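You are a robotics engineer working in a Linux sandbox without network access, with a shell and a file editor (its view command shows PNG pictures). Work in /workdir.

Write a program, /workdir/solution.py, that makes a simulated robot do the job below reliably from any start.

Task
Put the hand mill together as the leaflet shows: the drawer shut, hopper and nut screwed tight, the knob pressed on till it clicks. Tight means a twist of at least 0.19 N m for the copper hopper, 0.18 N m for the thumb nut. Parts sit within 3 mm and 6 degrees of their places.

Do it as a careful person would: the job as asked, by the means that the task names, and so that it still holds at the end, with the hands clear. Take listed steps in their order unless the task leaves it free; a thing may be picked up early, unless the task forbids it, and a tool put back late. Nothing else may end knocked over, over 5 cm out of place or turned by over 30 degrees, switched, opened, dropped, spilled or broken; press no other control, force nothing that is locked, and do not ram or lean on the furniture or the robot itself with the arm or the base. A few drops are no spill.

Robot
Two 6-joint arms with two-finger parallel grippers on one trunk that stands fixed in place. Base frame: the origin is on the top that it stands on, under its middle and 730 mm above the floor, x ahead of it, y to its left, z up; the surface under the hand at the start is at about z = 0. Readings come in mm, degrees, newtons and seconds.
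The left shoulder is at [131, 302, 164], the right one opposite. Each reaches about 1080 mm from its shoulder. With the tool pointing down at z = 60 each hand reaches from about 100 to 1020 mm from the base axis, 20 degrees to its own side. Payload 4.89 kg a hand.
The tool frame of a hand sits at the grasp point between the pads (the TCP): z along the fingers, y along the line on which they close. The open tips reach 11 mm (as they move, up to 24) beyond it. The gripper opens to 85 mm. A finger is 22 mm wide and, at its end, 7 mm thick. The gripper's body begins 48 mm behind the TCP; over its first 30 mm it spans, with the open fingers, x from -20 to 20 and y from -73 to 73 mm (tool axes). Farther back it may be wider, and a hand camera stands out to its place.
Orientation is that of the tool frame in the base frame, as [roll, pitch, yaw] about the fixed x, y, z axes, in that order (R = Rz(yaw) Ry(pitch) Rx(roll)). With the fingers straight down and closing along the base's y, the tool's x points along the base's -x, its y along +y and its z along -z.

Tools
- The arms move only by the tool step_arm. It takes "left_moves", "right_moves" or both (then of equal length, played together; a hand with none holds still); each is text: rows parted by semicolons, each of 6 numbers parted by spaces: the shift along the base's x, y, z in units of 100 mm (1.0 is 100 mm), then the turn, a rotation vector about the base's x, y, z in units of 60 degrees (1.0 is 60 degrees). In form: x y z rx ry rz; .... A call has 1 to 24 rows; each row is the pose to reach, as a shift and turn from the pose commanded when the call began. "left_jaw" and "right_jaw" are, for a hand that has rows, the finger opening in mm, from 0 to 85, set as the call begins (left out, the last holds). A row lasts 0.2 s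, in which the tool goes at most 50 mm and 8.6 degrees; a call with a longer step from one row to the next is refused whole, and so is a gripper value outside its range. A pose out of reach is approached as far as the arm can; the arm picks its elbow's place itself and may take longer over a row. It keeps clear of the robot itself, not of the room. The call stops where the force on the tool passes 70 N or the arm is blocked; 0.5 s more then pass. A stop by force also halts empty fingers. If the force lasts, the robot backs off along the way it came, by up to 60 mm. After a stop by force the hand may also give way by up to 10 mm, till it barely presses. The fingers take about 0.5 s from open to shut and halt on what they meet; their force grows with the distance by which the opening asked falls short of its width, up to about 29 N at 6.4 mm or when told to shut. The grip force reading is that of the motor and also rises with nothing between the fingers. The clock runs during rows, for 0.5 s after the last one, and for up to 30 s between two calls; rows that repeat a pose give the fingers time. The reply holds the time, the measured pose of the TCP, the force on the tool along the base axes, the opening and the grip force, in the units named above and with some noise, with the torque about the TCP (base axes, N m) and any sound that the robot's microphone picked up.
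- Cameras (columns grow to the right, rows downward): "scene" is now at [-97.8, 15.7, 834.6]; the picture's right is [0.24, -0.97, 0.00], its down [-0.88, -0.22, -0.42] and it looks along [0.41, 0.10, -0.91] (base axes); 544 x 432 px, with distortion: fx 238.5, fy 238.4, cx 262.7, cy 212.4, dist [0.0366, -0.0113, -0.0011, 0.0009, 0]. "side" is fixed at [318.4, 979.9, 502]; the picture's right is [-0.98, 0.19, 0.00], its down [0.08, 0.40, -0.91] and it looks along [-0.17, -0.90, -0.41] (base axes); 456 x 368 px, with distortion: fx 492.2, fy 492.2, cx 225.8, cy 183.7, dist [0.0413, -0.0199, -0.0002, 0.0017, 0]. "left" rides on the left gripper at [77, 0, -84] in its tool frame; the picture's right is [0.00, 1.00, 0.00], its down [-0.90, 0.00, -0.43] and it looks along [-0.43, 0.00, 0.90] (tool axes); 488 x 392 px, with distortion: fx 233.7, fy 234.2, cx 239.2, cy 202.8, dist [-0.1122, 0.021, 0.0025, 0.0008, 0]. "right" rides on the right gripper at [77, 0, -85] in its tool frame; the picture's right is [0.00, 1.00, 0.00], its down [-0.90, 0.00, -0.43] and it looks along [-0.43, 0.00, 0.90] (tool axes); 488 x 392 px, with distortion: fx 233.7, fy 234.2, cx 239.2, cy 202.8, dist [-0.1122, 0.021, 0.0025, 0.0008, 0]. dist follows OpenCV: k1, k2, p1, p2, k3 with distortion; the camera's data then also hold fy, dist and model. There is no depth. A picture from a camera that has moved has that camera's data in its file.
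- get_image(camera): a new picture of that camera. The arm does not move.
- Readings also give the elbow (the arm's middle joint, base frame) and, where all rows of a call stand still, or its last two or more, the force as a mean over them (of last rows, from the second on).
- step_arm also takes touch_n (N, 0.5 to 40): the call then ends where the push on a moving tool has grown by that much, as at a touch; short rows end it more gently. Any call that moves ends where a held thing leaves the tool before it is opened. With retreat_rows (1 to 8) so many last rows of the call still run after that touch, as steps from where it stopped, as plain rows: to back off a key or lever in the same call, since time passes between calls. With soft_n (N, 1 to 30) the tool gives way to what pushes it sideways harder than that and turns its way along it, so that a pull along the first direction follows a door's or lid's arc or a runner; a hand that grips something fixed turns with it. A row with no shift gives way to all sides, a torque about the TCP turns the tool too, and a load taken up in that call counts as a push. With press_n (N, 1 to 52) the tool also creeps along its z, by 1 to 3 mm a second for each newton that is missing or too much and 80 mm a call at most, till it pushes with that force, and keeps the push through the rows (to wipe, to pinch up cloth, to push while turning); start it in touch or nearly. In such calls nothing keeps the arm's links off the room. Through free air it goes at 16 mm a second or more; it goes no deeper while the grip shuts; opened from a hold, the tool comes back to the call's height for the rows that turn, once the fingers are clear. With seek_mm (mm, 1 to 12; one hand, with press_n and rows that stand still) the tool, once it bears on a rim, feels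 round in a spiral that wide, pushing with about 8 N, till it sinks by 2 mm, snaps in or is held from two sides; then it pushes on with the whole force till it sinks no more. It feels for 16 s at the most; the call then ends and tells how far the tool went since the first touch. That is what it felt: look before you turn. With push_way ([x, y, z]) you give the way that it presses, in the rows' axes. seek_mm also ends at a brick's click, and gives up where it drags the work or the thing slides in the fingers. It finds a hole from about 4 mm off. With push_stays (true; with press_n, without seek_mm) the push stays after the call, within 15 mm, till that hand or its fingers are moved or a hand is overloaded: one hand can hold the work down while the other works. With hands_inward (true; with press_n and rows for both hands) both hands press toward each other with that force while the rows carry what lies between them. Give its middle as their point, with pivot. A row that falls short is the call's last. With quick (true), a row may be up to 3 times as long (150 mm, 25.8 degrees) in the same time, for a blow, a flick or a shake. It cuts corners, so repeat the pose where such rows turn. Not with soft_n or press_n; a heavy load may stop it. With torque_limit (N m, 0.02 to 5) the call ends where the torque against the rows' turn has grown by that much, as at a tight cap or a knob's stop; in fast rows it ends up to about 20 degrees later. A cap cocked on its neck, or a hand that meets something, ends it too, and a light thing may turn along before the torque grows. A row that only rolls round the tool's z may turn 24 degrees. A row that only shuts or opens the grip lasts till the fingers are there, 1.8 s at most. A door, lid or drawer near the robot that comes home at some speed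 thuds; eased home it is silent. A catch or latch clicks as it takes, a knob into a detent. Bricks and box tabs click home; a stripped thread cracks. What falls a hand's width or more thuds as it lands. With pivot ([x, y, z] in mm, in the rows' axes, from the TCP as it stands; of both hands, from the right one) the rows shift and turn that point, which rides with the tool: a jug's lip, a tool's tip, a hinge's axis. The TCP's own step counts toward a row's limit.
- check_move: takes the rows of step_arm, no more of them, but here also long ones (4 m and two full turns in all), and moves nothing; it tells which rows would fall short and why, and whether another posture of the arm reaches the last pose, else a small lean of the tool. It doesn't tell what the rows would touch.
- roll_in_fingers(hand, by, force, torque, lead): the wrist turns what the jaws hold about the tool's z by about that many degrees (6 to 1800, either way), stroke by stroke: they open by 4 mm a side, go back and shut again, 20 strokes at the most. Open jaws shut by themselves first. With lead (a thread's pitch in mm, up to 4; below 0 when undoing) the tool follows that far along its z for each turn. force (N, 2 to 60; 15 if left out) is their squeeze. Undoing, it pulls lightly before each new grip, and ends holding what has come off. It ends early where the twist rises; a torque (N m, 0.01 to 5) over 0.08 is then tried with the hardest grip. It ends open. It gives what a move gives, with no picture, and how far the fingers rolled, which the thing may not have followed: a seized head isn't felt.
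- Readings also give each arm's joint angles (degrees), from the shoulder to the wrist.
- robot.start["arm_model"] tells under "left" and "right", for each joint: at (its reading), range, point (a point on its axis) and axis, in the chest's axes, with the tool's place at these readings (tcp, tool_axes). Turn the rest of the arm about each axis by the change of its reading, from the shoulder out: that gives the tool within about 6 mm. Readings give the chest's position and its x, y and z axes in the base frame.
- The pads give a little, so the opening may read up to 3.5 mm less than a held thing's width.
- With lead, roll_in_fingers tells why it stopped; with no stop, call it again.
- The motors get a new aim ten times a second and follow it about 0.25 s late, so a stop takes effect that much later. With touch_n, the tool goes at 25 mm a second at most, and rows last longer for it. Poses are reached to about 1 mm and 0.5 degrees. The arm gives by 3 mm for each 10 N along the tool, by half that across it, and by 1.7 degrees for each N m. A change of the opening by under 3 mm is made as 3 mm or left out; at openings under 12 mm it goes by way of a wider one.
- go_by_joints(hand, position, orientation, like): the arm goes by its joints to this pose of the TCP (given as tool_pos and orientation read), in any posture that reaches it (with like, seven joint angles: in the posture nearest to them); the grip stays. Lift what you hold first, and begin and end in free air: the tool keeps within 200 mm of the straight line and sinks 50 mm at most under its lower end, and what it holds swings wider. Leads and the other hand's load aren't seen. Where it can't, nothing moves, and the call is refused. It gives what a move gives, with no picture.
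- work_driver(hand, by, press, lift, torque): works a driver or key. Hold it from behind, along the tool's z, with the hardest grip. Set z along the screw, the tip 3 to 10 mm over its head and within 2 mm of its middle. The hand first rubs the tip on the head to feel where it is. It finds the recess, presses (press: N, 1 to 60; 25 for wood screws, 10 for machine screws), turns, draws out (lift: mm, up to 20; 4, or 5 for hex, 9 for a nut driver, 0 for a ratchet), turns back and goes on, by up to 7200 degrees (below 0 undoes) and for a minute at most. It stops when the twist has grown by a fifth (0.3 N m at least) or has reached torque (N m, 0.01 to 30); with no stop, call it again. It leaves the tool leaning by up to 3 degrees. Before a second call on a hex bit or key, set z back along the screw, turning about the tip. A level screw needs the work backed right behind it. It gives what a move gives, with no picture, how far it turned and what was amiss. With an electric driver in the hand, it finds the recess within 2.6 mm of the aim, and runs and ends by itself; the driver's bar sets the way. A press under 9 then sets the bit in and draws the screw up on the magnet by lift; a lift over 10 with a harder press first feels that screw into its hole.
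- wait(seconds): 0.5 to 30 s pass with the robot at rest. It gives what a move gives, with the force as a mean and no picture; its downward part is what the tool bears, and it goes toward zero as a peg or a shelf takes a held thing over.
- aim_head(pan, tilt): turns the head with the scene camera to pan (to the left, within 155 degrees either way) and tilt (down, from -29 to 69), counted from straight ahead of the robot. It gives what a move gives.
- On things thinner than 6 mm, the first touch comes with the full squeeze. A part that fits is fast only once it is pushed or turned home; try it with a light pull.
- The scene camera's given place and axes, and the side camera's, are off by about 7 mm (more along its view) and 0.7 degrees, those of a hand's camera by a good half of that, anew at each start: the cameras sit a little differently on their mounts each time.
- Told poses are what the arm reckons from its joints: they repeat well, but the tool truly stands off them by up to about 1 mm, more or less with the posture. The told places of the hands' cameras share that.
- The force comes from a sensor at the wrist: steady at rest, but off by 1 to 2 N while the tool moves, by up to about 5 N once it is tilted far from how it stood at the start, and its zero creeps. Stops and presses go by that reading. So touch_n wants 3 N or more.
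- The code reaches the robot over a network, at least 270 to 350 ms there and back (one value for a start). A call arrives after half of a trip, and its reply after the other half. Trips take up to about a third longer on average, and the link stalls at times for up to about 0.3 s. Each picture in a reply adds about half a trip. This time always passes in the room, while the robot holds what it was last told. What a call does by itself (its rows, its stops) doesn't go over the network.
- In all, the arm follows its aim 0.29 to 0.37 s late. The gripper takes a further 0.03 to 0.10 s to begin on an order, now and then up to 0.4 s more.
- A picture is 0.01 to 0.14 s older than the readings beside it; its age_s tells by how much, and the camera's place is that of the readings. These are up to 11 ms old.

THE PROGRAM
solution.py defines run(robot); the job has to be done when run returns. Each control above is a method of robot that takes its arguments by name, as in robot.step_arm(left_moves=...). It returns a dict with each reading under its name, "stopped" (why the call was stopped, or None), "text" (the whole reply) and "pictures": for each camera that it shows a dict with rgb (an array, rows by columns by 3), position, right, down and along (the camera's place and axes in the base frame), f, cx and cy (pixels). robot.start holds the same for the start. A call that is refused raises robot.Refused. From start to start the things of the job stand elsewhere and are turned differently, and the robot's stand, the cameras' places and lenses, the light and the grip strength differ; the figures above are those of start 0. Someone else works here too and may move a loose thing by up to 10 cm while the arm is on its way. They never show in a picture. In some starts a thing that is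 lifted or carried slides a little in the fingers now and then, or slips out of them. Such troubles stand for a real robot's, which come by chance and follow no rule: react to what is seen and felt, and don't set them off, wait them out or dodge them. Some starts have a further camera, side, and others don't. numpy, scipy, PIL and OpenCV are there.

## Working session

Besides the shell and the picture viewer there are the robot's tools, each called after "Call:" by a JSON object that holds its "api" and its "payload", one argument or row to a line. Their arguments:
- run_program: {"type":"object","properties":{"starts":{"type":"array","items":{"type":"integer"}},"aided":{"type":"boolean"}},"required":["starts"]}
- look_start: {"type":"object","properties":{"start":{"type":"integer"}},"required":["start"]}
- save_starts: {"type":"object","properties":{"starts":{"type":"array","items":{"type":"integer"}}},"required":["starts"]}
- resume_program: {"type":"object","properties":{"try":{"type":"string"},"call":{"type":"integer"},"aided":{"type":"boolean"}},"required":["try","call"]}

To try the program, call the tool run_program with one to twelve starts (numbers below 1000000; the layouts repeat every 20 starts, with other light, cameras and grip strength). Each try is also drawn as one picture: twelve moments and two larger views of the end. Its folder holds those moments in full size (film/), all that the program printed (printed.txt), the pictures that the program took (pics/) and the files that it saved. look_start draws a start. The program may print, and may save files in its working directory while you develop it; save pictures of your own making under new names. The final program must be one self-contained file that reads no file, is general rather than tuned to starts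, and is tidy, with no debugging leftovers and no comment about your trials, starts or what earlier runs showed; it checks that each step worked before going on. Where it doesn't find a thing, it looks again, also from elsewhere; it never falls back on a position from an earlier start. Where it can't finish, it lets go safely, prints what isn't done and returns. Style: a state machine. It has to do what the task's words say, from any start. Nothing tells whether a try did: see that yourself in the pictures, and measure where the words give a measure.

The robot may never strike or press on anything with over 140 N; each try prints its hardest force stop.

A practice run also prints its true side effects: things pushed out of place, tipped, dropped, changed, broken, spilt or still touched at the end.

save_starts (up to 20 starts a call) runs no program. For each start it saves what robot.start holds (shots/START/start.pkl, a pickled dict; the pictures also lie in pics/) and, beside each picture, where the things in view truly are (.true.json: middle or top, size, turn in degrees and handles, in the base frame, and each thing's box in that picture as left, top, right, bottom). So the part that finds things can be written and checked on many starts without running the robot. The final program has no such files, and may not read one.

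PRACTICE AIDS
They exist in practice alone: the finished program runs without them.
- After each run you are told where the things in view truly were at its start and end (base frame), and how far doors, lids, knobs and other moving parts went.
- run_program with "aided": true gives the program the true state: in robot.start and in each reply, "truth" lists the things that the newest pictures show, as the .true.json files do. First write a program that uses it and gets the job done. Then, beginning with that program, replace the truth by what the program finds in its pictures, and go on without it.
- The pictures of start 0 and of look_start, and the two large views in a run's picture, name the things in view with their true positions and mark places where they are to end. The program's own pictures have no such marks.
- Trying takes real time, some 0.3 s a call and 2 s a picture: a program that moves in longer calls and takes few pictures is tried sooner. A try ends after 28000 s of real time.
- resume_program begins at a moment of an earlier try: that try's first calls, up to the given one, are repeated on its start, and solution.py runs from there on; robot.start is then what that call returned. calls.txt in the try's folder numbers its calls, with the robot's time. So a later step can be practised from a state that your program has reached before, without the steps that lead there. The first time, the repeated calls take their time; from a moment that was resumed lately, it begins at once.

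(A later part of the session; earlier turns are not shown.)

```bash
cd /workdir; cat src/70_hands* 
```

```text
# ======================================================================================
# Handling: taking, setting in, pushing, screwing and pressing.
# ======================================================================================

class Hands:
    ARRIVED = 3.0   # a part that stops short by less is in
    HOPS = [0 * Z] + [0.8 * heading(a) for a in range(0, 360, 90)] + [1.5 * heading(a) for a in range(45, 405, 60)]

    def __init__(self, bench, planner):
        self.bench, self.rig, self.planner = bench, bench.rig, planner

    # ---- Small moves ----

    def go(self, arm, T, jaw=None):
        self.rig.employ(arm)
        self.rig.travel(arm, T, jaw)

    def enter(self, arm, T):
        """Go straight to a pose among things, stopping at any touch."""
        stop = arm.line(T, pace=6, touch_n=6) or arm.settle(T)
        if stop:
            raise Hitch(f'the {arm.name} hand met something: {stop}')

    def feel(self, arm, T, way, beyond=2.0, force=4):
        """Go slowly along a way to a pose and a little beyond; returns how far short of it the hand stopped."""
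        arm.line(shift(way * beyond) @ T, pace=1.5, touch_n=force)
        return float((place_of(T) - place_of(arm.pose)) @ way)

    def withdraw(self, arm):
        """Bring a hand from among things into free air, and straight up if no better way is known."""
        if self.rig.arm_room(arm, arm.posture)[0] < -2:
            clear = self.planner.way_out(arm, arm.pose, arm.gap, arm.load)
            if clear is None:
                arm.line(shift(0, 0, 70) @ arm.pose @ shift(0, 0, -30 * (not arm.load)), pace=6, touch_n=15)
            else:
                arm.line(clear, pace=12)

    def let_go(self, arm, seated=False):
        part, T = arm.load.part, arm.pose @ arm.load.hold
        arm.load = None
        self.bench.note(part, T, seated=seated)
        self.planner.near = {part.name}
        arm.stay(2, jaw=part.band[0] + Planner.RELEASE)
        self.withdraw(arm)

    # ---- Taking and setting down ----

    def take(self, taking):
        """Grip and lift a part; returns False, with the hand still clear, if it is not where it was thought."""
        arm, load, bench = taking.arm, taking.load, self.bench
        part, T = load.part, taking.pose
        self.go(arm, taking.clear, taking.opening)
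        before = bench.pose(part.name)
        if part.name not in bench.seated and not bench.refit(part, arm.look()):
            return False
        change = without_spin(part, bench.pose(part.name), before) @ inverse(before)
        if apart(change @ T, T)[0] > 4 or apart(change @ T, T)[1] > 8:
            return False
        self.enter(arm, change @ T)
        arm.stay(2, jaw=0)
        if not -4 < arm.gap - part.band[0] < 2.5:
            arm.stay(2, jaw=taking.opening)
            raise Hitch(f'the fingers did not close on the {part.name}')
        bench.forget(part)
        arm.load = load
        stop = arm.line(change @ taking.lifted, pace=10)
        if stop:
            raise Hitch(f'the {part.name} could not be lifted: {stop}')
        return True

    def bring(self, arm, goals):
        """Carry the load over the cheapest of the goals that `goals()` gives, true to a last look; returns it."""
        bench, load = self.bench, arm.load
        for _ in range(4):
            placing = self.planner.placing(arm, load, goals())
            if placing is None:
                break
            goal, clear = placing
            self.go(arm, clear)
            before = goal.path[-1] @ inverse(load.hold)
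            self.enter(arm, before)
            view = arm.look()
            bench.refit_load(arm, view)
            if goal.spin is not None:
                if not bench.refit_mill(arm, [view]):
                    continue
                goal.path = bench.entry(load.part, goal.spin)
            moved, turned = apart(goal.path[-1] @ inverse(load.hold), before)
            if moved < 4 and turned < 5:
                return goal
            self.withdraw(arm)
        raise Hitch(f'there is no way to set the {load.part.name} down')

    def set_aside(self, arm, goals):
        down, above, _ = (T @ inverse(arm.load.hold) for T in self.bring(arm, lambda: goals).path)
        self.enter(arm, above)
        self.feel(arm, down, -Z)
        self.let_go(arm)

    def set_in(self, arm, favourite=None):
        """Bring the load into its seat, feeling for the fit, and let go of it there."""
        part = arm.load.part
        goal = self.bring(arm, lambda: self.planner.seat_goals(part, favourite))
        seat, mouth, above = (T @ inverse(arm.load.hold) for T in goal.path)
        way = unit(place_of(seat) - place_of(mouth))
        arm.settle(above)
        try:
            self.enter(arm, mouth)
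            for hop in self.HOPS:
                aim = shift(hop) @ seat
                short = (place_of(aim) - place_of(arm.pose)) @ way
                arm.settle(shift(-way * short) @ aim)
                if self.sink(arm, aim, way):
                    return self.let_go(arm, seated=True)
                arm.line(shift(-way * 4) @ arm.pose, pace=4)
            raise Hitch(f'the {part.name} does not go in')
        except Hitch:
            if arm.load:
                arm.line(mouth, pace=4) or arm.line(above, pace=8)
            raise

    def sink(self, arm, aim, way):
        """Feel the load down to its seat, coaxing it wherever it catches; returns whether it got there."""
        name, caught = arm.load.part.name, np.inf
        while (short := self.feel(arm, aim, way)) > self.ARRIVED:
            if short > caught - 2 or name == 'knob':
                return False
            caught = short
            if name == 'crank' and short < 13:
                return self.twist(arm, aim)
            arm.stay(3, press_n=10, seek_mm=3, push_way=list(way))
            across = place_of(arm.pose) - place_of(aim)
            aim = shift(across - way * (across @ way)) @ aim
        return True

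    def twist(self, arm, aim):
        """Turn the crank on the spindle's square under a light push till it drops, then turn it back."""
        axis, top = place_of(aim @ arm.load.hold), arm.pose[2, 3]

        def turned(angles):
            return [turn_about(axis, Z * a) @ shift(0, 0, arm.pose[2, 3] - aim[2, 3]) @ aim for a in angles]

        for sense in sorted((1, -1), key=lambda sense: arm.strain(turned([45 * sense])[0]) or 99):
            with self.rig.supposing(crank=None):
                free = [self.planner.stroke_fits(arm, turned(np.arange(0, end, 10) * sense), 22) for end in (55, 105)]
            angle = 0
            while free[0] and abs(angle) < (100 if free[1] else 50) and top - arm.pose[2, 3] < 2.5:
                arm.follow(turned(angle + sense * np.arange(2.5, 11, 2.5)), press_n=5, push_way=[0, 0, -1])
                angle += 10 * sense
            dropped = top - arm.pose[2, 3] >= 2.5
            if dropped:
                dropped = self.feel(arm, turn_about(axis, Z * angle) @ aim, -Z) < self.ARRIVED
            arm.line(shift(0, 0, 0.5 if dropped else 2) @ arm.pose)
            arm.follow(turned(np.linspace(angle, 0, abs(angle) // 5 + 2)))
            if dropped or free[1]:
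                return dropped
        return False

    # ---- Work on the mill with empty hands ----

    def begin(self, plan, gap, *parts):
        """Go to the stance that `plan()` gives and look at the mill and some parts; returns it, planned anew."""
        stance = plan(None)
        for _ in range(3):
            if stance is None:
                break
            arm, first = stance.arm, stance.stroke[0]
            self.go(arm, stance.clear, gap)
            view = arm.look()
            if self.bench.refit_mill(arm, [view]):
                for part in parts:
                    if not self.bench.sight_in_mill(part, [view]):
                        raise Hitch(f'the {part.name} is not to be seen in the mill')
            stance = plan(stance) or plan(None)
            if stance and stance.arm is arm and max(apart(stance.stroke[0], first)) < 6:
                return stance
        raise Hitch('no hand gets to the mill for this step')

    def push_drawer(self, force):
        """Push the drawer home by its knob with closed fingers."""
        bench, drawer = self.bench, PARTS['drawer']

        def plan(earlier):
            stand, out = bench.pose('stand'), bench.off_seat(drawer)[0]
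            contact = place_of(bench.seat(drawer)) + stand[:3, :3] @ (0, drawer.model.low[1] - 11, 15)
            strokes = [(lean / 8, [shift(stand[:3, 1] * -back) @ pointing(contact, bearing(stand[:3, 1]) + yaw, lean * side)
                                   @ shift(0, 0, -fingertip(0)) for back in (out + 10, out / 2, 2)], (yaw, lean))
                       for yaw, side in ((0, 1), (180, -1)) for lean in (0, 15, 30)]
            with self.rig.supposing(drawer=None):
                return self.planner.stance(*same_as(earlier, strokes, 0))

        stance = self.begin(plan, 0, drawer)
        arm, way = stance.arm, bench.pose('stand')[:3, 1]
        self.enter(arm, stance.stroke[0])
        arm.line(shift(-way * 4) @ stance.stroke[-1], pace=4, touch_n=force)
        self.feel(arm, stance.stroke[-1], way, beyond=8, force=force)
        arm.line(shift(-way * 8) @ arm.pose, pace=8)
        bench.note(drawer, bench.seat(drawer), seated=True)
        self.withdraw(arm)

    def roll(self, arm, part, lead, torque, by):
        """Screw a part down between the fingers; returns whether the twist rose to the torque."""
        for _ in range(3):
            text = self.rig.call('roll_in_fingers', hand=arm.name, by=by, lead=lead, torque=torque)['text']
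            if 'rose to the torque' in text:
                return True
        return False

    def over(self, part, bite, arms=None):
        """A plan for fingers on both sides of a part in the mill, with their tips this far under its top."""
        def plan(earlier):
            place = place_of(self.bench.seat(part)) + Z * (self.bench.off_seat(part)[0] + part.model.high[2] - bite)
            yaws = [earlier.choice] if earlier else range(0, 360, 15)
            with self.rig.supposing(**{part.name: None}):
                return self.planner.upright_over(place, part.band[0] + 10, yaws, [earlier.arm] if earlier else arms)
        return plan

    def screw(self, part, bite, lead, torque, arms=None):
        """Screw a part tight; returns whether the twist rose. One that jams high up is backed off again."""
        bench = self.bench
        stance = self.begin(self.over(part, bite, arms), part.band[0] + Planner.RELEASE, part)
        arm, high = stance.arm, bench.off_seat(part)[0]
        self.enter(arm, stance.stroke[0])
        tight = self.roll(arm, part, lead, torque, by=1000 if lead < 2 else 600)
        sunk = min(stance.stroke[0][2, 3] - arm.pose[2, 3], high)
        bench.note(part, shift(0, 0, high - sunk) @ bench.seat(part), seated=True)
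        arm.stay(2, jaw=part.band[0] + Planner.RELEASE)
        self.withdraw(arm)
        return tight

    def tighten_nut(self, torque):
        """One hand forks the crank, so that the spindle can't turn, while the other screws the nut."""
        bench, planner, crank = self.bench, self.planner, PARTS['crank']

        def plan(earlier):
            stances = planner.holding(bench.crank_turn())
            return stances and stances[0]

        hold = self.begin(plan, 34, crank)
        holder = hold.arm
        self.enter(holder, hold.stroke[0])
        holder.stay(2, jaw=18)
        try:
            with holder.stationed(holder.pose):
                self.rig.things['holder'] = gripper(18), holder.pose
                return self.screw(PARTS['nut'], 14, 1, torque, [self.rig.other(holder)])
        finally:
            del self.rig.things['holder']
            self.withdraw(self.rig.other(holder))
            self.rig.travel(self.rig.other(holder), self.rig.other(holder).home)
            holder.stay(2, jaw=34)
            holder.line(hold.clear, pace=12)

    def turn_crank(self, direction):
        """Fork the crank from above and lead it round toward a direction, by a quarter turn at most."""
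        bench, planner, crank = self.bench, self.planner, PARTS['crank']

        def plan(earlier):
            now = bench.crank_turn()
            by = np.clip(wrapped(direction - now), -95, 95)
            angles = now + np.linspace(0, by + np.sign(by), int(abs(by) / 4) + 2)
            strokes = [(lean / 5, [planner.fork(angle, 48, lean, side) for angle in angles], (lean, side))
                       for lean in (0, 15) for side in (1, -1)]
            with self.rig.supposing(crank=None):
                return planner.stance(*same_as(earlier, strokes, 32))

        stance = self.begin(plan, 32, crank)
        arm, stand = stance.arm, bench.pose('stand')
        self.enter(arm, stance.stroke[0])
        arm.stay(2, jaw=16)
        stop = arm.follow(stance.stroke[1:], touch_n=12) or arm.settle(stance.stroke[-1])
        turned = wrapped(bearing(place_of(inverse(stand) @ arm.pose)) - bench.crank_turn())
        for name in ('crank', 'knob'):
            if name in bench.seated:
                bench.note(PARTS[name], turn_about(place_of(stand), Z * turned) @ bench.pose(name), seated=True)
        arm.stay(2, jaw=32)
        self.withdraw(arm)
        if stop:
            raise Hitch(f'the crank does not turn: {stop}')

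    def press_knob(self):
        """Press on the knob with closed fingers, harder and harder; returns whether it clicked."""
        bench, knob = self.bench, PARTS['knob']

        def plan(earlier):
            top = carry(bench.pose('knob'), Z * (knob.model.high[2] + 4))
            yaws = [earlier.choice] if earlier else range(0, 360, 15)
            return self.planner.upright_over(top, 0, yaws, earlier and [earlier.arm])

        stance = self.begin(plan, 0, knob)
        arm, top = stance.arm, stance.stroke[0]
        self.enter(arm, top)
        sounds = len(self.rig.heard)
        if self.feel(arm, shift(0, 0, -4) @ top, -Z, beyond=6) > -5:
            for force in (12, 20, 28, 36, 44, 52):
                if not self.clicked(sounds):
                    arm.stay(8, press_n=force)
        arm.line(shift(0, 0, 15) @ arm.pose, pace=3)
        self.withdraw(arm)
        return self.clicked(sounds)

    def clicked(self, since):
        return any('snap' in sound or 'click' in sound for sound in self.rig.heard[since:])


def same_as(earlier, strokes, gap):
    """The arguments of a search for a stance that keeps to an earlier one's arm and choice, if there is one."""
    if earlier is None:
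        return strokes, gap, None
    return [stroke for stroke in strokes if stroke[2] == earlier.choice], gap, [earlier.arm]


def without_spin(part, T, like):
    """A round part's pose, turned about its axis to agree with another."""
    return frame(place_of(T), T[:3, 2], like[:3, 0]) if part.round else T
```

```bash
cd /workdir; cat src/80_job* 
```

```text
# ======================================================================================
# The job, as a state machine. Each state does one step, checks it and names the next state.
# ======================================================================================

class State(enum.Enum):
    SURVEY = 'find everything'
    CHOOSE = 'choose the next step'
    FIND = 'find the {}'
    TAKE = 'take the {}'
    SET = 'set the {} down'
    CHECK = 'put the {} in'
    SHUT = 'shut the {}'
    SCREW = 'screw the {} tight'
    TIGHTEN = 'screw the {} tight on the held crank'
    AIM = 'turn the {} to its place'
    PRESS = 'press the {} on till it clicks'
    INSPECT = 'look the mill over'
    RECOVER = 'get clear after a hitch'
    LEAVE = 'take the hands away'
    END = 'end'


class Job:
    TORQUES = {'hopper': 0.26, 'nut': 0.25}   # N m, well over what counts as tight
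    AFTER = {'drawer': [(State.SHUT, 'drawer')], 'hopper': [(State.SCREW, 'hopper')],
             'nut': [(State.TIGHTEN, 'nut'), (State.AIM, 'crank')], 'knob': [(State.PRESS, 'knob')]}
    PATIENCE = 14   # tries for one step

    def __init__(self, robot):
        self.rig = Rig(robot)
        self.bench = Bench(self.rig)
        self.planner = Planner(self.bench)
        self.hands = Hands(self.bench, self.planner)
        self.steps = [(State.SURVEY, None)] + [step for name in PARTS for step in self.steps_of(name)]
        self.steps.append((State.INSPECT, None))
        self.tries = 0
        self.taking = None
        self.sounds = 0   # how many sounds had been heard when the present part was set down

    def steps_of(self, name):
        return [(State.CHECK, name)] + self.AFTER.get(name, [])

    @property
    def part(self):
        return PARTS.get(self.steps[0][1])

    def run(self, state=State.CHOOSE):
        while state is not State.END:
            try:
                state = getattr(self, state.name.lower())()
            except Hitch as hitch:
                print(f'Hitch: {hitch}')
                self.planner.whim = min(self.planner.whim + 1.5, 8)
                state = {State.RECOVER: State.CHOOSE, State.LEAVE: State.END}.get(state, State.RECOVER)
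        for state, name in self.steps:
            print('Not done: ' + state.value.format(name))

    def done(self):
        state, name = self.steps.pop(0)
        print('Done: ' + state.value.format(name))
        self.tries = self.planner.whim = 0
        return State.CHOOSE

    # ---- States ----

    def choose(self):
        self.tries += 1
        if not self.steps or self.tries > self.PATIENCE:
            return State.LEAVE
        if any(arm.load for arm in self.rig.arms):
            return State.RECOVER
        if self.part is None or self.part.name in self.bench.seated:
            return self.steps[0][0]
        return State.TAKE if all(name in self.rig.things for name in PARTS) else State.FIND

    def survey(self):
        self.bench.survey()
        return self.done()

    def find(self):
        """Parts that were last near the mill are looked for in it first."""
        bench, lost = self.bench, [part for part in PARTS.values() if part.name not in self.rig.things]
        for part in lost:
            if norm(bench.last_seen[part] - place_of(bench.seat(part))) < 130 and part is self.part:
                if self.see_in_mill(part):
                    return State.CHOOSE
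        bench.find(lost)
        return State.CHOOSE

    def take(self):
        bench = self.bench
        self.taking = self.planner.next_move(self.part, self.favourite_spin())
        if self.taking is None:
            bench.study(self.part)
            raise Hitch(f'no hand can take the {self.part.name}')
        arm, part = self.taking.arm, self.taking.load.part
        T = bench.pose(part.name)
        plain = T[2, 2] > 0.99 and not part.blind and bench.ground.bears_flat(part, T)
        if not plain and part.name not in bench.seated and (part, arm) not in bench.studied:
            bench.study(part, arm)
            return State.CHOOSE
        return State.SET if self.hands.take(self.taking) else State.CHOOSE

    def set(self):
        self.sounds = len(self.rig.heard)
        if self.taking.aside:
            self.hands.set_aside(self.taking.arm, self.taking.aside)
            return State.CHOOSE
        self.hands.set_in(self.taking.arm, self.favourite_spin())
        return State.CHECK

    def check(self):
        part = self.part
        if self.sits_within(part, norm(part.entry[0]) + (12 if part.name == 'drawer' else 3)):
            return self.done() if self.steps[0][0] is State.CHECK else State.CHOOSE
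        if part.name not in self.bench.seated:
            raise Hitch(f'the {part.name} is not in the mill')
        print(f'The {part.name} sits {self.bench.off_seat(part)[0]:.0f} mm off its seat and is set in anew.')
        return State.TAKE if self.tries < self.PATIENCE else State.LEAVE

    def shut(self):
        self.hands.push_drawer(force=min(4 + 4 * self.tries, 30))
        return self.done() if self.sits_home(self.part) else State.CHOOSE

    def screw(self):
        tight = self.hands.screw(self.part, 16, 2, self.TORQUES['hopper'])
        return self.done() if self.sits_home(self.part) and tight else State.CHOOSE

    def tighten(self):
        if not self.planner.holding(self.bench.crank_turn()):
            direction = self.planner.direction_to_hold()
            if direction is None:
                raise Hitch('no hand can hold the crank')
            self.hands.turn_crank(direction)
            return State.CHOOSE
        tight = self.hands.tighten_nut(self.TORQUES['nut'])
        return self.done() if self.sits_home(self.part) and tight else State.CHOOSE

    def aim(self):
        if not self.see_in_mill(self.part):
            raise Hitch('the crank is not in the mill')
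        if abs(self.bench.crank_turn()) < 1.5:
            return self.done()
        self.hands.turn_crank(0)
        return State.CHOOSE

    def press(self):
        clicked = self.hands.clicked(self.sounds) or self.hands.press_knob()
        return self.done() if self.sits_home(self.part) and clicked else State.CHOOSE

    def inspect(self):
        """Look at the mill from all sides; steps whose result has not held are done again."""
        bench, again = self.bench, []
        arm = self.rig.nearer_first(bench.middle('stand'))[0]
        front = bearing(bench.pose('stand')[:3, 1])
        views = bench.look_around(bench.middle('stand') + 50 * Z, 260, sides=[(front + yaw, -25) for yaw in (0, 90, 200)])
        bench.refit_mill(arm, views)
        for name in ('drawer', 'hopper', 'lid', 'crank', 'nut', 'knob', 'brush'):
            if not bench.sight_in_mill(PARTS[name], views) or bench.off_seat(PARTS[name])[0] > 3:
                print(f'The {name} does not sit as it should.')
                again += self.steps_of(name) if name in ('drawer', 'knob', 'brush') else []
        if abs(bench.crank_turn()) > 3.5:
            again.append((State.AIM, 'crank'))
        self.steps[1:1] = again
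        return self.done()

    def recover(self):
        """Put down what is held, bring both hands into free air, and doubt where the present part is."""
        for arm in self.rig.arms:
            self.hands.withdraw(arm)
            if arm.load:
                part = arm.load.part
                self.hands.set_aside(arm, self.planner.free_goals(part, part.rests[:2], place_of(arm.pose)))
        for part in PARTS.values():
            if self.taking and part is self.taking.load.part and part.name not in self.rig.things:
                self.bench.last_seen[part] = place_of(self.taking.arm.pose)
        if self.part and self.steps[0][0] is State.CHECK:
            self.bench.forget(self.part)
        if self.part is PARTS['knob']:
            self.see_in_mill(PARTS['crank'])
        return State.CHOOSE

    def leave(self):
        for arm in self.rig.arms:
            if arm.load:
                self.hands.feel(arm, shift(0, 0, -arm.pose[2, 3]) @ arm.pose, -Z)
                self.hands.let_go(arm)
            self.hands.withdraw(arm)
        for arm in self.rig.arms:
            self.rig.travel(arm, arm.home)
        return State.END

    # ---- Helpers ----

    def favourite_spin(self):
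        """The crank is set on such that it can be held while the nut is screwed."""
        return self.planner.direction_to_hold() if self.part.name == 'crank' else None

    def see_in_mill(self, part, as_expected=lambda: True):
        """Note how a part sits in the mill, or forget it if it is not there; returns whether it is.

        A look from where the hand is will do if it shows what is expected; else there are looks from round about.
        """
        bench = self.bench
        place = carry(bench.pose(part.name) if part.name in bench.seated else bench.seat(part), part.model.middle)
        arm = min(self.rig.arms, key=lambda arm: norm(place_of(arm.pose) - place))
        if norm(place_of(arm.pose) - place) < 220:
            views = [arm.look()]
            if bench.refit_mill(arm, views) and bench.sight_in_mill(part, views) and as_expected():
                return True
        for _ in range(2):
            views = bench.look_around(place, 210, [arm, self.rig.other(arm)], bench.LOW_SIDES)
            if views and bench.refit_mill(arm, views) and bench.sight_in_mill(part, views):
                return True
        bench.forget(part)
        return False

    def sits_within(self, part, limit):
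        """Whether a part is seen to sit straight in the mill, at most this far from its seat."""
        def sits():
            off, tilt = self.bench.off_seat(part)
            return off < limit and tilt < (12 if part.name in ('crank', 'knob') else 6)

        return self.see_in_mill(part, sits) and sits()

    def sits_home(self, part):
        return self.sits_within(part, 2.2)


def run(robot):
    Job(robot).run()
```

```bash
cd /workdir; cat src/50_motion* 
```

```text
# ======================================================================================
# Motion: the arms, the room that they have, and the paths that they take.
# ======================================================================================

JOINT_WEIGHTS = np.array([1, 1, 0.8, 0.5, 0.5, 0.3])
OUT_OF_REACH = 'out of reach'


class Hitch(Exception):
    """A step did not go as planned."""


@dataclass
class Load:
    """A part in a hand, with its pose in the tool frame."""
    part: Part
    hold: np.ndarray


class Arm:
    """An arm with its hand: readings, the camera's mount, the load, and moves along given poses."""

    def __init__(self, rig, name, side):
        self.rig, self.name, self.side = rig, name, side
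        start = rig.robot.start
        chest = frame(start['chest position'], start['chest axes'][2], start['chest axes'][0])
        self.linkage = Linkage(start['arm_model'][name], chest, side)
        self.mount = np.eye(4)
        self.load = None
        self.home = shift(420, -350 * side, 420) @ turn(180 * Y)
        self.waiting = self.linkage.posture(self.home)   # where it is counted on to be while the other arm works

    def reading(self, key):
        return np.array(self.rig.readings[f'{self.name}_{key}'], float)

    @property
    def pose(self):
        T = shift(self.reading('tool_pos'))
        T[:3, :3] = Rotation.from_euler('xyz', self.reading('orientation'), degrees=True).as_matrix()
        return T

    @property
    def posture(self):
        return self.reading('joint angles')[[0, 1, 3, 4, 5, 6]]

    @property
    def gap(self):
        return float(np.clip(self.reading('finger_gap'), 0, 85))

    def rows(self, poses):
        here = self.pose
        return ';'.join(' '.join(f'{v:.5f}' for v in np.r_[(place_of(T) - place_of(here)) / 100,
                                                          turn_vector(T @ inverse(here)) / 60]) for T in poses)

    def follow(self, poses, jaw=None, **options):
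        """Go through poses that lie a row apart; returns why the arm stopped early, or None."""
        if jaw is not None:
            options[f'{self.name}_jaw'] = float(np.clip(jaw, 0, 85))
        for first in range(0, len(poses), 20):
            rows = {f'{self.name}_moves': self.rows(poses[first:first + 20])}
            reply = self.rig.call('step_arm', **rows, **options)
            if self.load and ('left the tool' in reply['text'] or self.gap < self.load.part.band[0] - 6):
                name, self.load = self.load.part.name, None
                raise Hitch(f'the {name} slipped out of the fingers')
            if reply['stopped'] or OUT_OF_REACH in reply['text']:
                return reply['stopped'] or OUT_OF_REACH
        return None

    def line(self, T, pace=25.0, **options):
        """Go straight to a pose, by about `pace` mm a row."""
        here = self.pose
        count = max(norm(place_of(T) - place_of(here)) / pace, norm(turn_vector(T @ inverse(here))) / 6, 1)
        count = int(np.ceil(count))
        return self.follow([blend(here, T, (k + 1) / count) for k in range(count)], **options)

    def stay(self, rows=3, **options):
        return self.follow([self.pose] * rows, **options)

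    def settle(self, T):
        """Go straight to a pose and take out what the arm misses it by."""
        for _ in range(3):
            stop = self.line(T, 10)
            if stop or norm(place_of(T) - place_of(self.pose)) < 0.25:
                break
        return stop

    def strain(self, T):
        """How awkward a pose is for this arm; None if it is out of reach."""
        posture = self.linkage.posture(T)
        if posture is None:
            return None
        _, _, elbow, _, bend, roll = posture
        return ((roll / 110) ** 2 + ((bend - 90) / 35) ** 2 + max(elbow - 140, 35 - elbow, 0) / 8
                + max(T[1, 3] * self.side + 50, 0) / 80)

    @contextlib.contextmanager
    def stationed(self, T):
        """Count on this arm for a while to wait at a pose."""
        usual, self.waiting = self.waiting, self.linkage.posture(T)
        try:
            yield
        finally:
            self.waiting = usual

    def look(self):
        picture = self.rig.call('get_image', camera=self.name)['pictures'][self.name]
        return View(picture, self.pose, self.mount, self.screens())

    def screens(self):
        """What of the robot can stand in this hand's sight."""
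        found = []
        for arm in self.rig.arms:
            links = arm.linkage
            far = links.owner < (5 if arm is self else 8)
            found += [(gripper(round(arm.gap)), arm.pose),
                      (Balls(links.balls(arm.posture)[0][0, far], links.radii[far] + 5), np.eye(4))]
        return found


class Rig:
    """The robot, and what is known to stand around it."""

    ARM_MARGIN, THING_MARGIN = 22.0, 10.0

    def __init__(self, robot):
        self.robot, self.readings, self.reply = robot, dict(robot.start), robot.start
        self.arms = [Arm(self, 'left', -1), Arm(self, 'right', 1)]
        self.things = {'pole': (POLE, np.eye(4))}
        self.bounds = np.array([(-1000.0, -600.0, 0.0), (650.0, 600.0, 1100.0)])
        self.chance = np.random.default_rng(0)
        self.heard = []

    def call(self, control, **arguments):
        try:
            self.reply = getattr(self.robot, control)(**arguments)
        except self.robot.Refused as refusal:
            raise Hitch(f'{control} was refused: {refusal}')
        self.readings.update(self.reply)
        self.heard += [line for line in self.reply['text'].splitlines() if line.startswith('heard')]
        return self.reply

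    @contextlib.contextmanager
    def supposing(self, **changes):
        """Reckon for a while with things placed otherwise; None leaves a thing out."""
        real = self.things
        self.things = {name: placed for name, placed in {**real, **changes}.items() if placed}
        try:
            yield
        finally:
            self.things = real

    def other(self, arm):
        return self.arms[arm is self.arms[0]]

    def nearer_first(self, place):
        return sorted(self.arms, key=lambda arm: place[1] * arm.side)

    def employ(self, arm):
        """Have the other arm wait where it is counted on to be."""
        other = self.other(arm)
        if abs(other.posture - other.waiting).max() > 5:
            self.travel(other, other.linkage.poses(other.waiting)[0])

    def arm_room(self, arm, postures, partner=None, whole=True, load=None):
        """For each posture, by how much the arm stays outside all margins.

        `partner` is the other arm's posture. Unless `whole`, hand and load are left to closer checks.
        """
        links, other, load = arm.linkage, self.other(arm), load or arm.load
        balls, poses = links.balls(postures)
        others = other.linkage.balls(other.posture if partner is None else partner)[0]
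        hand = (links.owner == 8) & (not whole)
        room = np.min([links.own_room(balls),
                       ball_gap(balls[:, ~hand], links.radii[~hand], others, links.radii) - self.ARM_MARGIN,
                       ball_gap(balls, links.radii, others[:, ~hand], links.radii[~hand]) - self.ARM_MARGIN], axis=0)
        moving = (links.owner >= 2) & ~hand
        balls, radii = balls[:, moving], links.radii[moving]
        if whole and load:
            hull = load.part.model.hull
            points = carry(load.hold, hull[::len(hull) // 40 + 1])
            balls, radii = np.hstack([balls, carry_all(poses, points)]), np.r_[radii, np.full(len(points), 4.0)]
        gaps = np.minimum(balls - self.bounds[0], self.bounds[1] - balls).min(-1)
        for model, T in self.things.values():
            gaps = np.minimum(gaps, model.gap_within(carry(inverse(T), balls), 100))
        return np.minimum(room, (gaps - radii).min(1) - self.THING_MARGIN)

    def route(self, arm, goal, caution=0.0):
        """Postures from the present one to the goal, between which the joints can move evenly."""
        links, ends = arm.linkage, np.array([arm.posture, goal])
        rooms = np.minimum(self.arm_room(arm, ends), caution) - 2

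        def advance(a, b):
            """The last free posture on the way from a to b. Only near the ends may it have as little room as they."""
            line = between(a, b, 1.0)
            least = [np.interp(np.linalg.norm((line - end) * JOINT_WEIGHTS, axis=1), (4, 20), (room, caution - 2))
                     for end, room in zip(ends, rooms)]
            free = self.arm_room(arm, line) >= np.minimum(*least)
            free &= (abs(line[:, 4] - 90) < 72) & (line[:, 2] > 12)
            return b if free.all() else line[max(free.argmin() - 3, 0)]

        def grow(tree, aim):
            """Trees are lists of branches, each of which runs from the root to a tip."""
            branch = min(tree, key=lambda branch: norm((branch[-1] - aim) * JOINT_WEIGHTS))
            tree.append(branch + [advance(branch[-1], aim)])
            return tree[-1]

        if rooms[1] < -4:
            return None
        raised = [links.posture(shift(0, 0, up) @ T) for up in (60, 130, 220) for T in links.poses(ends)]
        aims = [goal] + [q for q in raised if q is not None]
        trees = [[[end]] for end in ends]
        for attempt in range(400):
            aim = aims[attempt] if attempt < len(aims) else np.clip(
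                aims[self.chance.integers(len(aims))] + self.chance.normal(size=6) * 16 / JOINT_WEIGHTS,
                links.limits[:, 0] + 5, links.limits[:, 1] - 5)
            side = attempt // 2 % 2 if attempt >= len(aims) else max(attempt - 1, 0) % 2
            first = grow(trees[side], aim)
            second = grow(trees[1 - side], first[-1])
            if second[-1] is first[-1]:
                path = first + second[-2::-1]
                return shortened(path[::-1] if side else path, lambda a, b: advance(a, b) is b)
        return None

    def gets_to(self, arm, T, jaw=None):
        """Take the hand through free air to a pose; returns False if there is no way.

        Where the robot shies from itself, a way with wider margins is tried.
        """
        goal = arm.linkage.posture(T)
        for caution in () if goal is None else (0, 15, 35):
            path = self.route(arm, goal, caution)
            if path is None:
                break
            stop = arm.follow(paced(arm.linkage, path, 30 if arm.load else 38) + [T], jaw)
            if stop is None:
                return True
            if stop != OUT_OF_REACH:
                raise Hitch(f'the {arm.name} arm was stopped on its way: {stop}')
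        return False

    def travel(self, arm, T, jaw=None):
        if not self.gets_to(arm, T, jaw):
            raise Hitch(f'the {arm.name} arm finds no way')


def paced(linkage, path, pace):
    """The hand's poses along a path of postures, a row apart."""
    poses = linkage.poses(np.vstack([between(a, b, 0.2) for a, b in zip(path, path[1:])]))
    turns = Rotation.from_matrix(poses[1:, :3, :3] @ poses[:-1, :3, :3].transpose(0, 2, 1)).magnitude()
    steps = np.maximum(np.linalg.norm(np.diff(poses[:, :3, 3], axis=0), axis=1) / pace, np.degrees(turns) / 6.5)
    return list(poses[np.searchsorted(np.cumsum(steps), np.linspace(0, steps.sum(), int(steps.sum()) + 2)[1:-1])])


def between(a, b, step):
    return np.linspace(a, b, int(abs((b - a) * JOINT_WEIGHTS).max() / step) + 2)


def shortened(path, joins):
    """Cut the corners of a path wherever `joins` allows the direct way."""
    for _ in range(2):
        points = [q for a, b in zip(path, path[1:]) for q in np.linspace(a, b, 5)[:-1]] + [path[-1]]
        path, at = [points[0]], 0
        while at < len(points) - 1:
            at = next((k for k in range(len(points) - 1, at + 1, -1) if joins(points[at], points[k])), at + 1)
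            path.append(points[at])
        path.reverse()
    return path
```

```bash
cd /workdir; cat src/55_bench* 
```

```text
# ======================================================================================
# The bench: what is known of the table and the mill, and the looks that keep it true.
# ======================================================================================

def pointing(place, yaw=0.0, lean=0.0):
    """A tool pose with the fingers down, turned by `yaw`, then leant so that the camera's side rises."""
    return shift(place) @ turn(Z * yaw) @ turn(Y * (180 + lean))


def viewpoint(target, yaw, lean, away):
    """The tool pose at which the camera sees a target from this far, well clear of the fingers."""
    T = pointing((0, 0, 0), yaw, lean)
    return shift(target - carry(T @ CAMERA @ turn(X * 14), Z * away)) @ T


def block(xs, ys, zs, at=None):
    """A space that the arms keep out of while it is not known what stands there."""
    return Model(Box(BACKDROP, xs, ys, zs, at))


class Bench:
    # For the left arm; the right one mirrors them. Sweeps: x and y from the board's middle, yaw, lean.
    SWEEPS = ((50, 330, 0, 0), (-60, 330, 90, 0), (-190, 100, -30, 10), (-100, 290, -150, 5))
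    ROUND_VIEWS = ((-150, 0), (-80, -30), (0, -25), (80, 0), (-60, 30))
    SIDES, LOW_SIDES = ((-110, -15), (0, -20), (110, -15)), ((-100, 25), (0, -20), (100, 25))
    FIRM = ('spindle', 'ring', 'hopper', 'lid', 'collar')   # parts that mark the mill's axis once they are in
    # How stiffly the mill holds a part, along and about the part's axes, where it is not just free to rise.
    PLAY = {'drawer': (3, 0.01, 100, 100, 100, 3), 'crank': (30, 30, 0.3, 10, 0.5, 0.01),
            'knob': (3, 3, 0.1, 3, 3, 100), 'brush': (10, 10, 0.1, 0.3, 0.3, 100)}

    def __init__(self, rig):
        self.rig = rig
        self.seated = []      # names of the parts that are in the mill
        self.proof = {}       # per loose part, the views that show it as it lies
        self.studied = set()  # (part, arm) where that arm has seen it from close by
        self.last_seen = {}   # per part, where it was last known to be
        self.ground = None

    # ---- What is known ----

    def pose(self, name):
        return self.rig.things[name][1]

    def middle(self, name):
        return carry(self.pose(name), self.rig.things[name][0].middle)

    def others(self, *names):
        """All known things but the named ones, and the parts in the hands."""
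        held = [(arm.load.part.model, arm.pose @ arm.load.hold) for arm in self.rig.arms if arm.load]
        return held + [placed for name, placed in self.rig.things.items()
                       if name not in names and not name.startswith('unseen')]

    def note(self, part, T, views=(), seated=False):
        self.forget(part)
        self.rig.things[part.name], self.proof[part] = (part.model, T), list(views)
        self.seated += [part.name] * seated

    def forget(self, part):
        if part.name in self.rig.things:
            self.last_seen[part] = self.middle(part.name)
            del self.rig.things[part.name]
        self.seated = [name for name in self.seated if name != part.name]
        self.studied -= {(part, arm) for arm in self.rig.arms}

    def crank_turn(self):
        """Which way the crank points, in the stand's frame."""
        return bearing((inverse(self.pose('stand')) @ self.pose('crank'))[:3, 0])

    def seat(self, part, spin=0.0):
        """Where a part belongs. The knob's seat goes round with the crank."""
        around = self.crank_turn() if part.name == 'knob' else 0.0
        return self.pose('stand') @ turn(Z * around) @ shift(part.seat) @ turn(Z * spin)

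    def entry(self, part, spin=0.0):
        """A part's poses on its way out of the mill."""
        return [shift(self.pose('stand')[:3, :3] @ offset) @ self.seat(part, spin) for offset in part.entry]

    def off_seat(self, part):
        """By how much a part in the mill misses its seat, in mm and in degrees of tilt."""
        T, seat = self.pose(part.name), self.seat(part)
        return norm(place_of(T) - place_of(seat)), angle_between(T[:3, 2], Z)

    def map_ground(self):
        middle = place_of(self.pose('board'))[:2]
        supports = [self.rig.things['board'], self.rig.things['stand']]
        supports += [(LEAFLET, T) for model, T in self.rig.things.values() if model is EASEL]
        self.ground = Ground(middle - (420, 600), middle + (300, 600), supports)

    # ---- Looking ----

    def look_at(self, arm, target, yaw, lean, away):
        """A list with one view of the target, from as near to the wanted side as the arm gets; else empty."""
        self.rig.employ(arm)
        changes = itertools.product((0, 30, 60), (0, -20, 20, -40, 40), (0, -10, 10, 25))
        for farther, turned, leant in sorted(changes, key=lambda c: c[0] / 30 + abs(c[1]) / 20 + abs(c[2]) / 10):
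            T = viewpoint(target, yaw + turned, lean + leant, away + farther)
            posture = arm.linkage.posture(T)
            if posture is not None and self.rig.arm_room(arm, posture)[0] > 0 and self.rig.gets_to(arm, T):
                return [arm.look()]
        return []

    def look_around(self, target, away, arms=None, sides=SIDES):
        """Views of a target from several sides, by the first arm that gets more than one."""
        views, turned = [], self.rig.chance.uniform(-20, 20)
        for arm in arms or self.rig.nearer_first(target):
            for yaw, lean in sides:
                views += self.look_at(arm, target, yaw + turned, lean, away)
            if len(views) > 1:
                break
        return views

    def look_over(self, arm, scatter=0.0):
        """Views of the arm's half of the table."""
        views, mirror = [], -arm.side
        for x, y, yaw, lean in self.SWEEPS + self.rig.chance.normal(size=(4, 4)) * scatter * (1, 1, 1, 0.2):
            views += self.look_at(arm, carry(self.pose('board'), (x, y * mirror, -BOARD_TOP)), yaw * mirror, lean, 330)
        return views

    # ---- The first survey ----

    def survey(self):
        """Find board, stand, leaflets and parts, and calibrate both hand cameras on the way."""
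        things, views = self.rig.things, []
        things['unseen parts'] = block((215, 900), (-900, 900), (0, 130)), np.eye(4)
        things['unseen back'] = block((480, 900), (-900, 900), (0, 270)), np.eye(4)
        self.find_board_and_stand()
        for arm in self.rig.arms:
            views += self.look_over(arm)
            for yaw, lean in self.ROUND_VIEWS:
                views += self.look_at(arm, self.middle('stand'), -yaw * arm.side, lean, 245)
            self.calibrate(arm, [view for view in views if view.mount is arm.mount])
        things['board'] = BOARD, fit(BOARD, self.pose('board'), views, (8, 5, 3, 2), UPRIGHT, self.others('board'))
        self.find_leaflets(views)
        self.map_ground()
        self.find(list(PARTS.values()), views)
        del things['unseen parts']

    def find_board_and_stand(self):
        rig, views = self.rig, []
        for x, y, z, yaw in ((330, 260, 420, 0), (360, 170, 480, 25), (300, 330, 470, -30)):
            for arm in rig.arms:
                rig.travel(arm, pointing((x, -y * arm.side, z), -yaw * arm.side))
            views += [arm.look() for arm in rig.arms]
            board = scan_upright(BOARD, range(-12, 13, 3), 300 * X, 260, views, Ground((0, 0), (9, 9), []))
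            ground = Ground((-120, -600), (700, 600), [(BOARD, board.pose)])
            stand = scan_upright(STAND, range(0, 360, 10), place_of(board.pose), 130, views, ground)
            if min(board.score, stand.score) > 0.15:
                break
        else:
            raise Hitch('the board with the stand is not to be seen')
        rig.things.update(board=(BOARD, board.pose), stand=(STAND, stand.pose))
        rig.things['unseen back'] = block((0, 150), (-540, 540), (0, 305), shift(160, 0, 0) @ turn(30 * Y)), board.pose
        x, y, _ = place_of(board.pose)
        rig.bounds[:, 1], rig.bounds[1, 0] = (y - 640, y + 690), x + 365

    def calibrate(self, arm, views):
        """Find how the hand's camera sits on its mount, from views of the stand from all sides and of the fingers."""
        stand = self.pose('stand')
        views = [view for view in views if len(Trace(view, STAND, stand).points) > 60]
        stand = fit(STAND, stand, views, (12, 10, 8, 6, 4, 3), UPRIGHT, mount=arm.mount)
        stand = fit(STAND, stand, views, (6, 4, 3, 2, 2), UPRIGHT, mount=arm.mount, marks=PAD_SIDES)
        if len(views) < 3 or judged(STAND, stand, views).score < 0.35:
            arm.mount[:] = np.eye(4)
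            raise Hitch(f'the {arm.name} camera could not be calibrated')
        self.rig.things['stand'] = STAND, stand

    def find_leaflets(self, views):
        """Once both are found, they take the place of the space kept free for them."""
        ledge, found = Ground((0, 0), (9, 9), [(block((-9, 99), (-9, 99), (0, LEAFLET.low[2])), np.eye(4))]), {}
        for side in (-1, 1):
            place = carry(self.pose('board'), (250, 240 * side, 0))
            chosen = best_views(views, place + (-50, 0, 60), 150, [], 5)
            leaflet = scan_upright(LEAFLET, range(-9, 10, 3), place, 90, chosen, ledge)
            if leaflet.score > 0.2:
                found[f'leaflet {side}'] = EASEL, leaflet.pose
        self.rig.things.update(found)
        if len(found) == 2:
            del self.rig.things['unseen back']

    # ---- Loose parts ----

    def find(self, parts, views=()):
        """Look for parts in the given views, round where they were last, then all over the table, and again."""
        def batches():
            yield views
            for part in [part for part in parts if part in self.last_seen]:
                yield self.look_around(self.last_seen[part] * (1, 1, 0) + 20 * Z, 310)
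            for scatter in (0, 40, 60):
                for arm in self.rig.arms:
                    yield self.look_over(arm, scatter) + self.look_around(self.middle('stand'), 300, [arm])

        search = Search(self.ground, self.others())
        for batch in filter(None, batches()):
            search.add_views(batch)
            for part, sighting in search.find([part for part in parts if part.name not in self.rig.things]).items():
                if sighting.score > search.LIKELY:
                    self.note(part, sighting.pose, sighting.views)
                    if sighting.score <= search.SURE and self.study(part, search=search):
                        search.add_things([self.rig.things[part.name]])
            if all(part.name in self.rig.things for part in parts):
                return
        raise Hitch('not to be seen: ' + ', '.join(part.name for part in parts if part.name not in self.rig.things))

    def study(self, part, arm=None, search=None):
        """Look at a loose part from close by and from several sides; returns whether it is there."""
        place = self.middle(part.name)
        views = self.look_around(place, 195, arm and [arm])
        close = Search(self.ground, self.others(part.name))
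        close.add_views(views)
        refitted = fit(part.model, self.pose(part.name), views, (8, 5, 3, 2, 2), None, close.known)
        sighting = best_of([close.at(part, place, ways_to_lie(part)), close.settled(part, refitted, views)])
        if search:
            search.add_views(views)
        if views and sighting.score < 0.3:
            self.forget(part)
            return False
        if views:
            self.note(part, sighting.pose, views)
        self.studied |= {(part, other) for other in self.rig.arms
                         if other is arm or any(view.mount is other.mount for view in views)}
        return True

    def refit(self, part, view):
        """Correct a part's pose by a new view; returns whether it still lies about where it did."""
        T, blockers = self.pose(part.name), self.others(part.name)
        views = [view] + [old for old in self.proof[part] if old.mount is view.mount]
        stiffness = UPRIGHT if self.ground.bears_flat(part, T) else np.eye(6) * 0.3
        T = fit(part.model, T, views, (8, 5, 3, 2, 2), stiffness, blockers)
        if len(Trace(view, part.model, T, blockers).points) > 15 and judged(part.model, T, [view], blockers).score < 0.2:
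            self.forget(part)
            return False
        self.rig.things[part.name] = part.model, T
        return True

    def refit_load(self, arm, view):
        """Correct the held part's pose in the hand, in which it may have slid."""
        load, arm.load = arm.load, None
        model, T, blockers = load.part.model, arm.pose @ load.hold, self.others()
        arm.load = load
        lever = inverse(arm.pose)[:3, :3] @ (carry(arm.pose, (0, 0, fingertip(arm.gap) - 6)) - carry(T, model.middle))
        kept, slid = (judged(model, fit(model, T, [view], reaches, stiffness_in(arm.pose, values, lever), blockers),
                             [view], blockers)
                      for reaches, values in (((5, 3, 2, 2), (20, 200, 40, 100, 2, 100)),
                                              ((16, 12, 8, 5, 3, 2, 2), (0.05, 200, 0.1, 100, 0.05, 100))))
        load.hold = inverse(arm.pose) @ (slid if slid.score > max(kept.score + 0.12, 0.3) else kept).pose

    # ---- The mill ----

    def mill(self):
        """The stand with the parts that mark its axis, as one model, and everything else."""
        names, stand = ['stand'] + [name for name in self.seated if name in self.FIRM], self.pose('stand')
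        model = joined(*((self.rig.things[name][0], inverse(stand) @ self.pose(name)) for name in names))
        return model, self.others(*names)

    def move_mill(self, stand):
        change = stand @ inverse(self.pose('stand'))
        for name in ['stand'] + self.seated:
            self.rig.things[name] = self.rig.things[name][0], change @ self.pose(name)

    def refit_mill(self, arm, views):
        """Correct the mill's pose. If it is not where it was, look for it; returns whether the views held."""
        model, blockers = self.mill()
        found = judged(model, fit(model, self.pose('stand'), views, (7, 4, 3, 2, 2), UPRIGHT, blockers), views, blockers)
        if found.score > 0.25:
            self.move_mill(found.pose)
            return True
        place, yaw = self.middle('stand'), round(bearing(self.pose('stand')[:3, 0]))
        views = self.look_around(place, 360, [arm])
        board = Ground(place[:2] - 300, place[:2] + 300, [self.rig.things['board']])
        found = scan_upright(model, range(yaw - 60, yaw + 61, 10), place, 130, views, board, self.others('stand', *self.seated))
        if found.score < 0.25:
            raise Hitch('the mill is not to be seen')
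        self.move_mill(found.pose)
        self.map_ground()
        return False

    def sight_in_mill(self, part, views):
        """Look for a part on its way into its seat. If it is there, note how it sits and return True.

        How far in it is, is taken as it was felt unless the views clearly show otherwise.
        """
        model, seat, blockers = part.model, self.seat(part), self.others(part.name)
        way, free = seat[:3, :3] @ unit(part.entry[1]), np.array(self.PLAY.get(part.name, (30, 30, 0.1, 3, 3, 100)))
        held = np.r_[np.maximum(free[:3], 30 * abs(unit(part.entry[1]))), free[3:]]
        shifts, turns = np.arange(-2.0, norm(part.entry[1]) + 4, 2)[:, None] * way, [np.eye(4)]
        if part.name == 'crank':
            turns = [turn(Z * spin) @ turn(Y * droop) for spin in range(0, 360, 4) for droop in (0, 7)]
            shifts, free = (0 * shifts[:1], held) if 'nut' in self.seated else (shifts, free)

        def sighting(T, play):
            T = fit(model, T, views, (5, 3, 2, 2), stiffness_in(T, play, -model.middle), blockers)
            return judged(model, T, views, blockers)

        found = best_of(sighting(T, free) for T in likeliest(model, [(seat @ R, shifts) for R in turns], views, blockers))
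        if part.name in self.seated:
            T = self.pose(part.name).copy()
            T[:3, 3] = place_of(seat) + way * max((place_of(T) - place_of(seat)) @ way, 0)
            felt, found = sighting(T, held), best_of([found, sighting(T, free)])
            found = found if found.score > max(felt.score + 0.08, 0.25) else felt
        if found.score > 0.2:
            self.note(part, found.pose, views, seated=True)
        return found.score > 0.2
```

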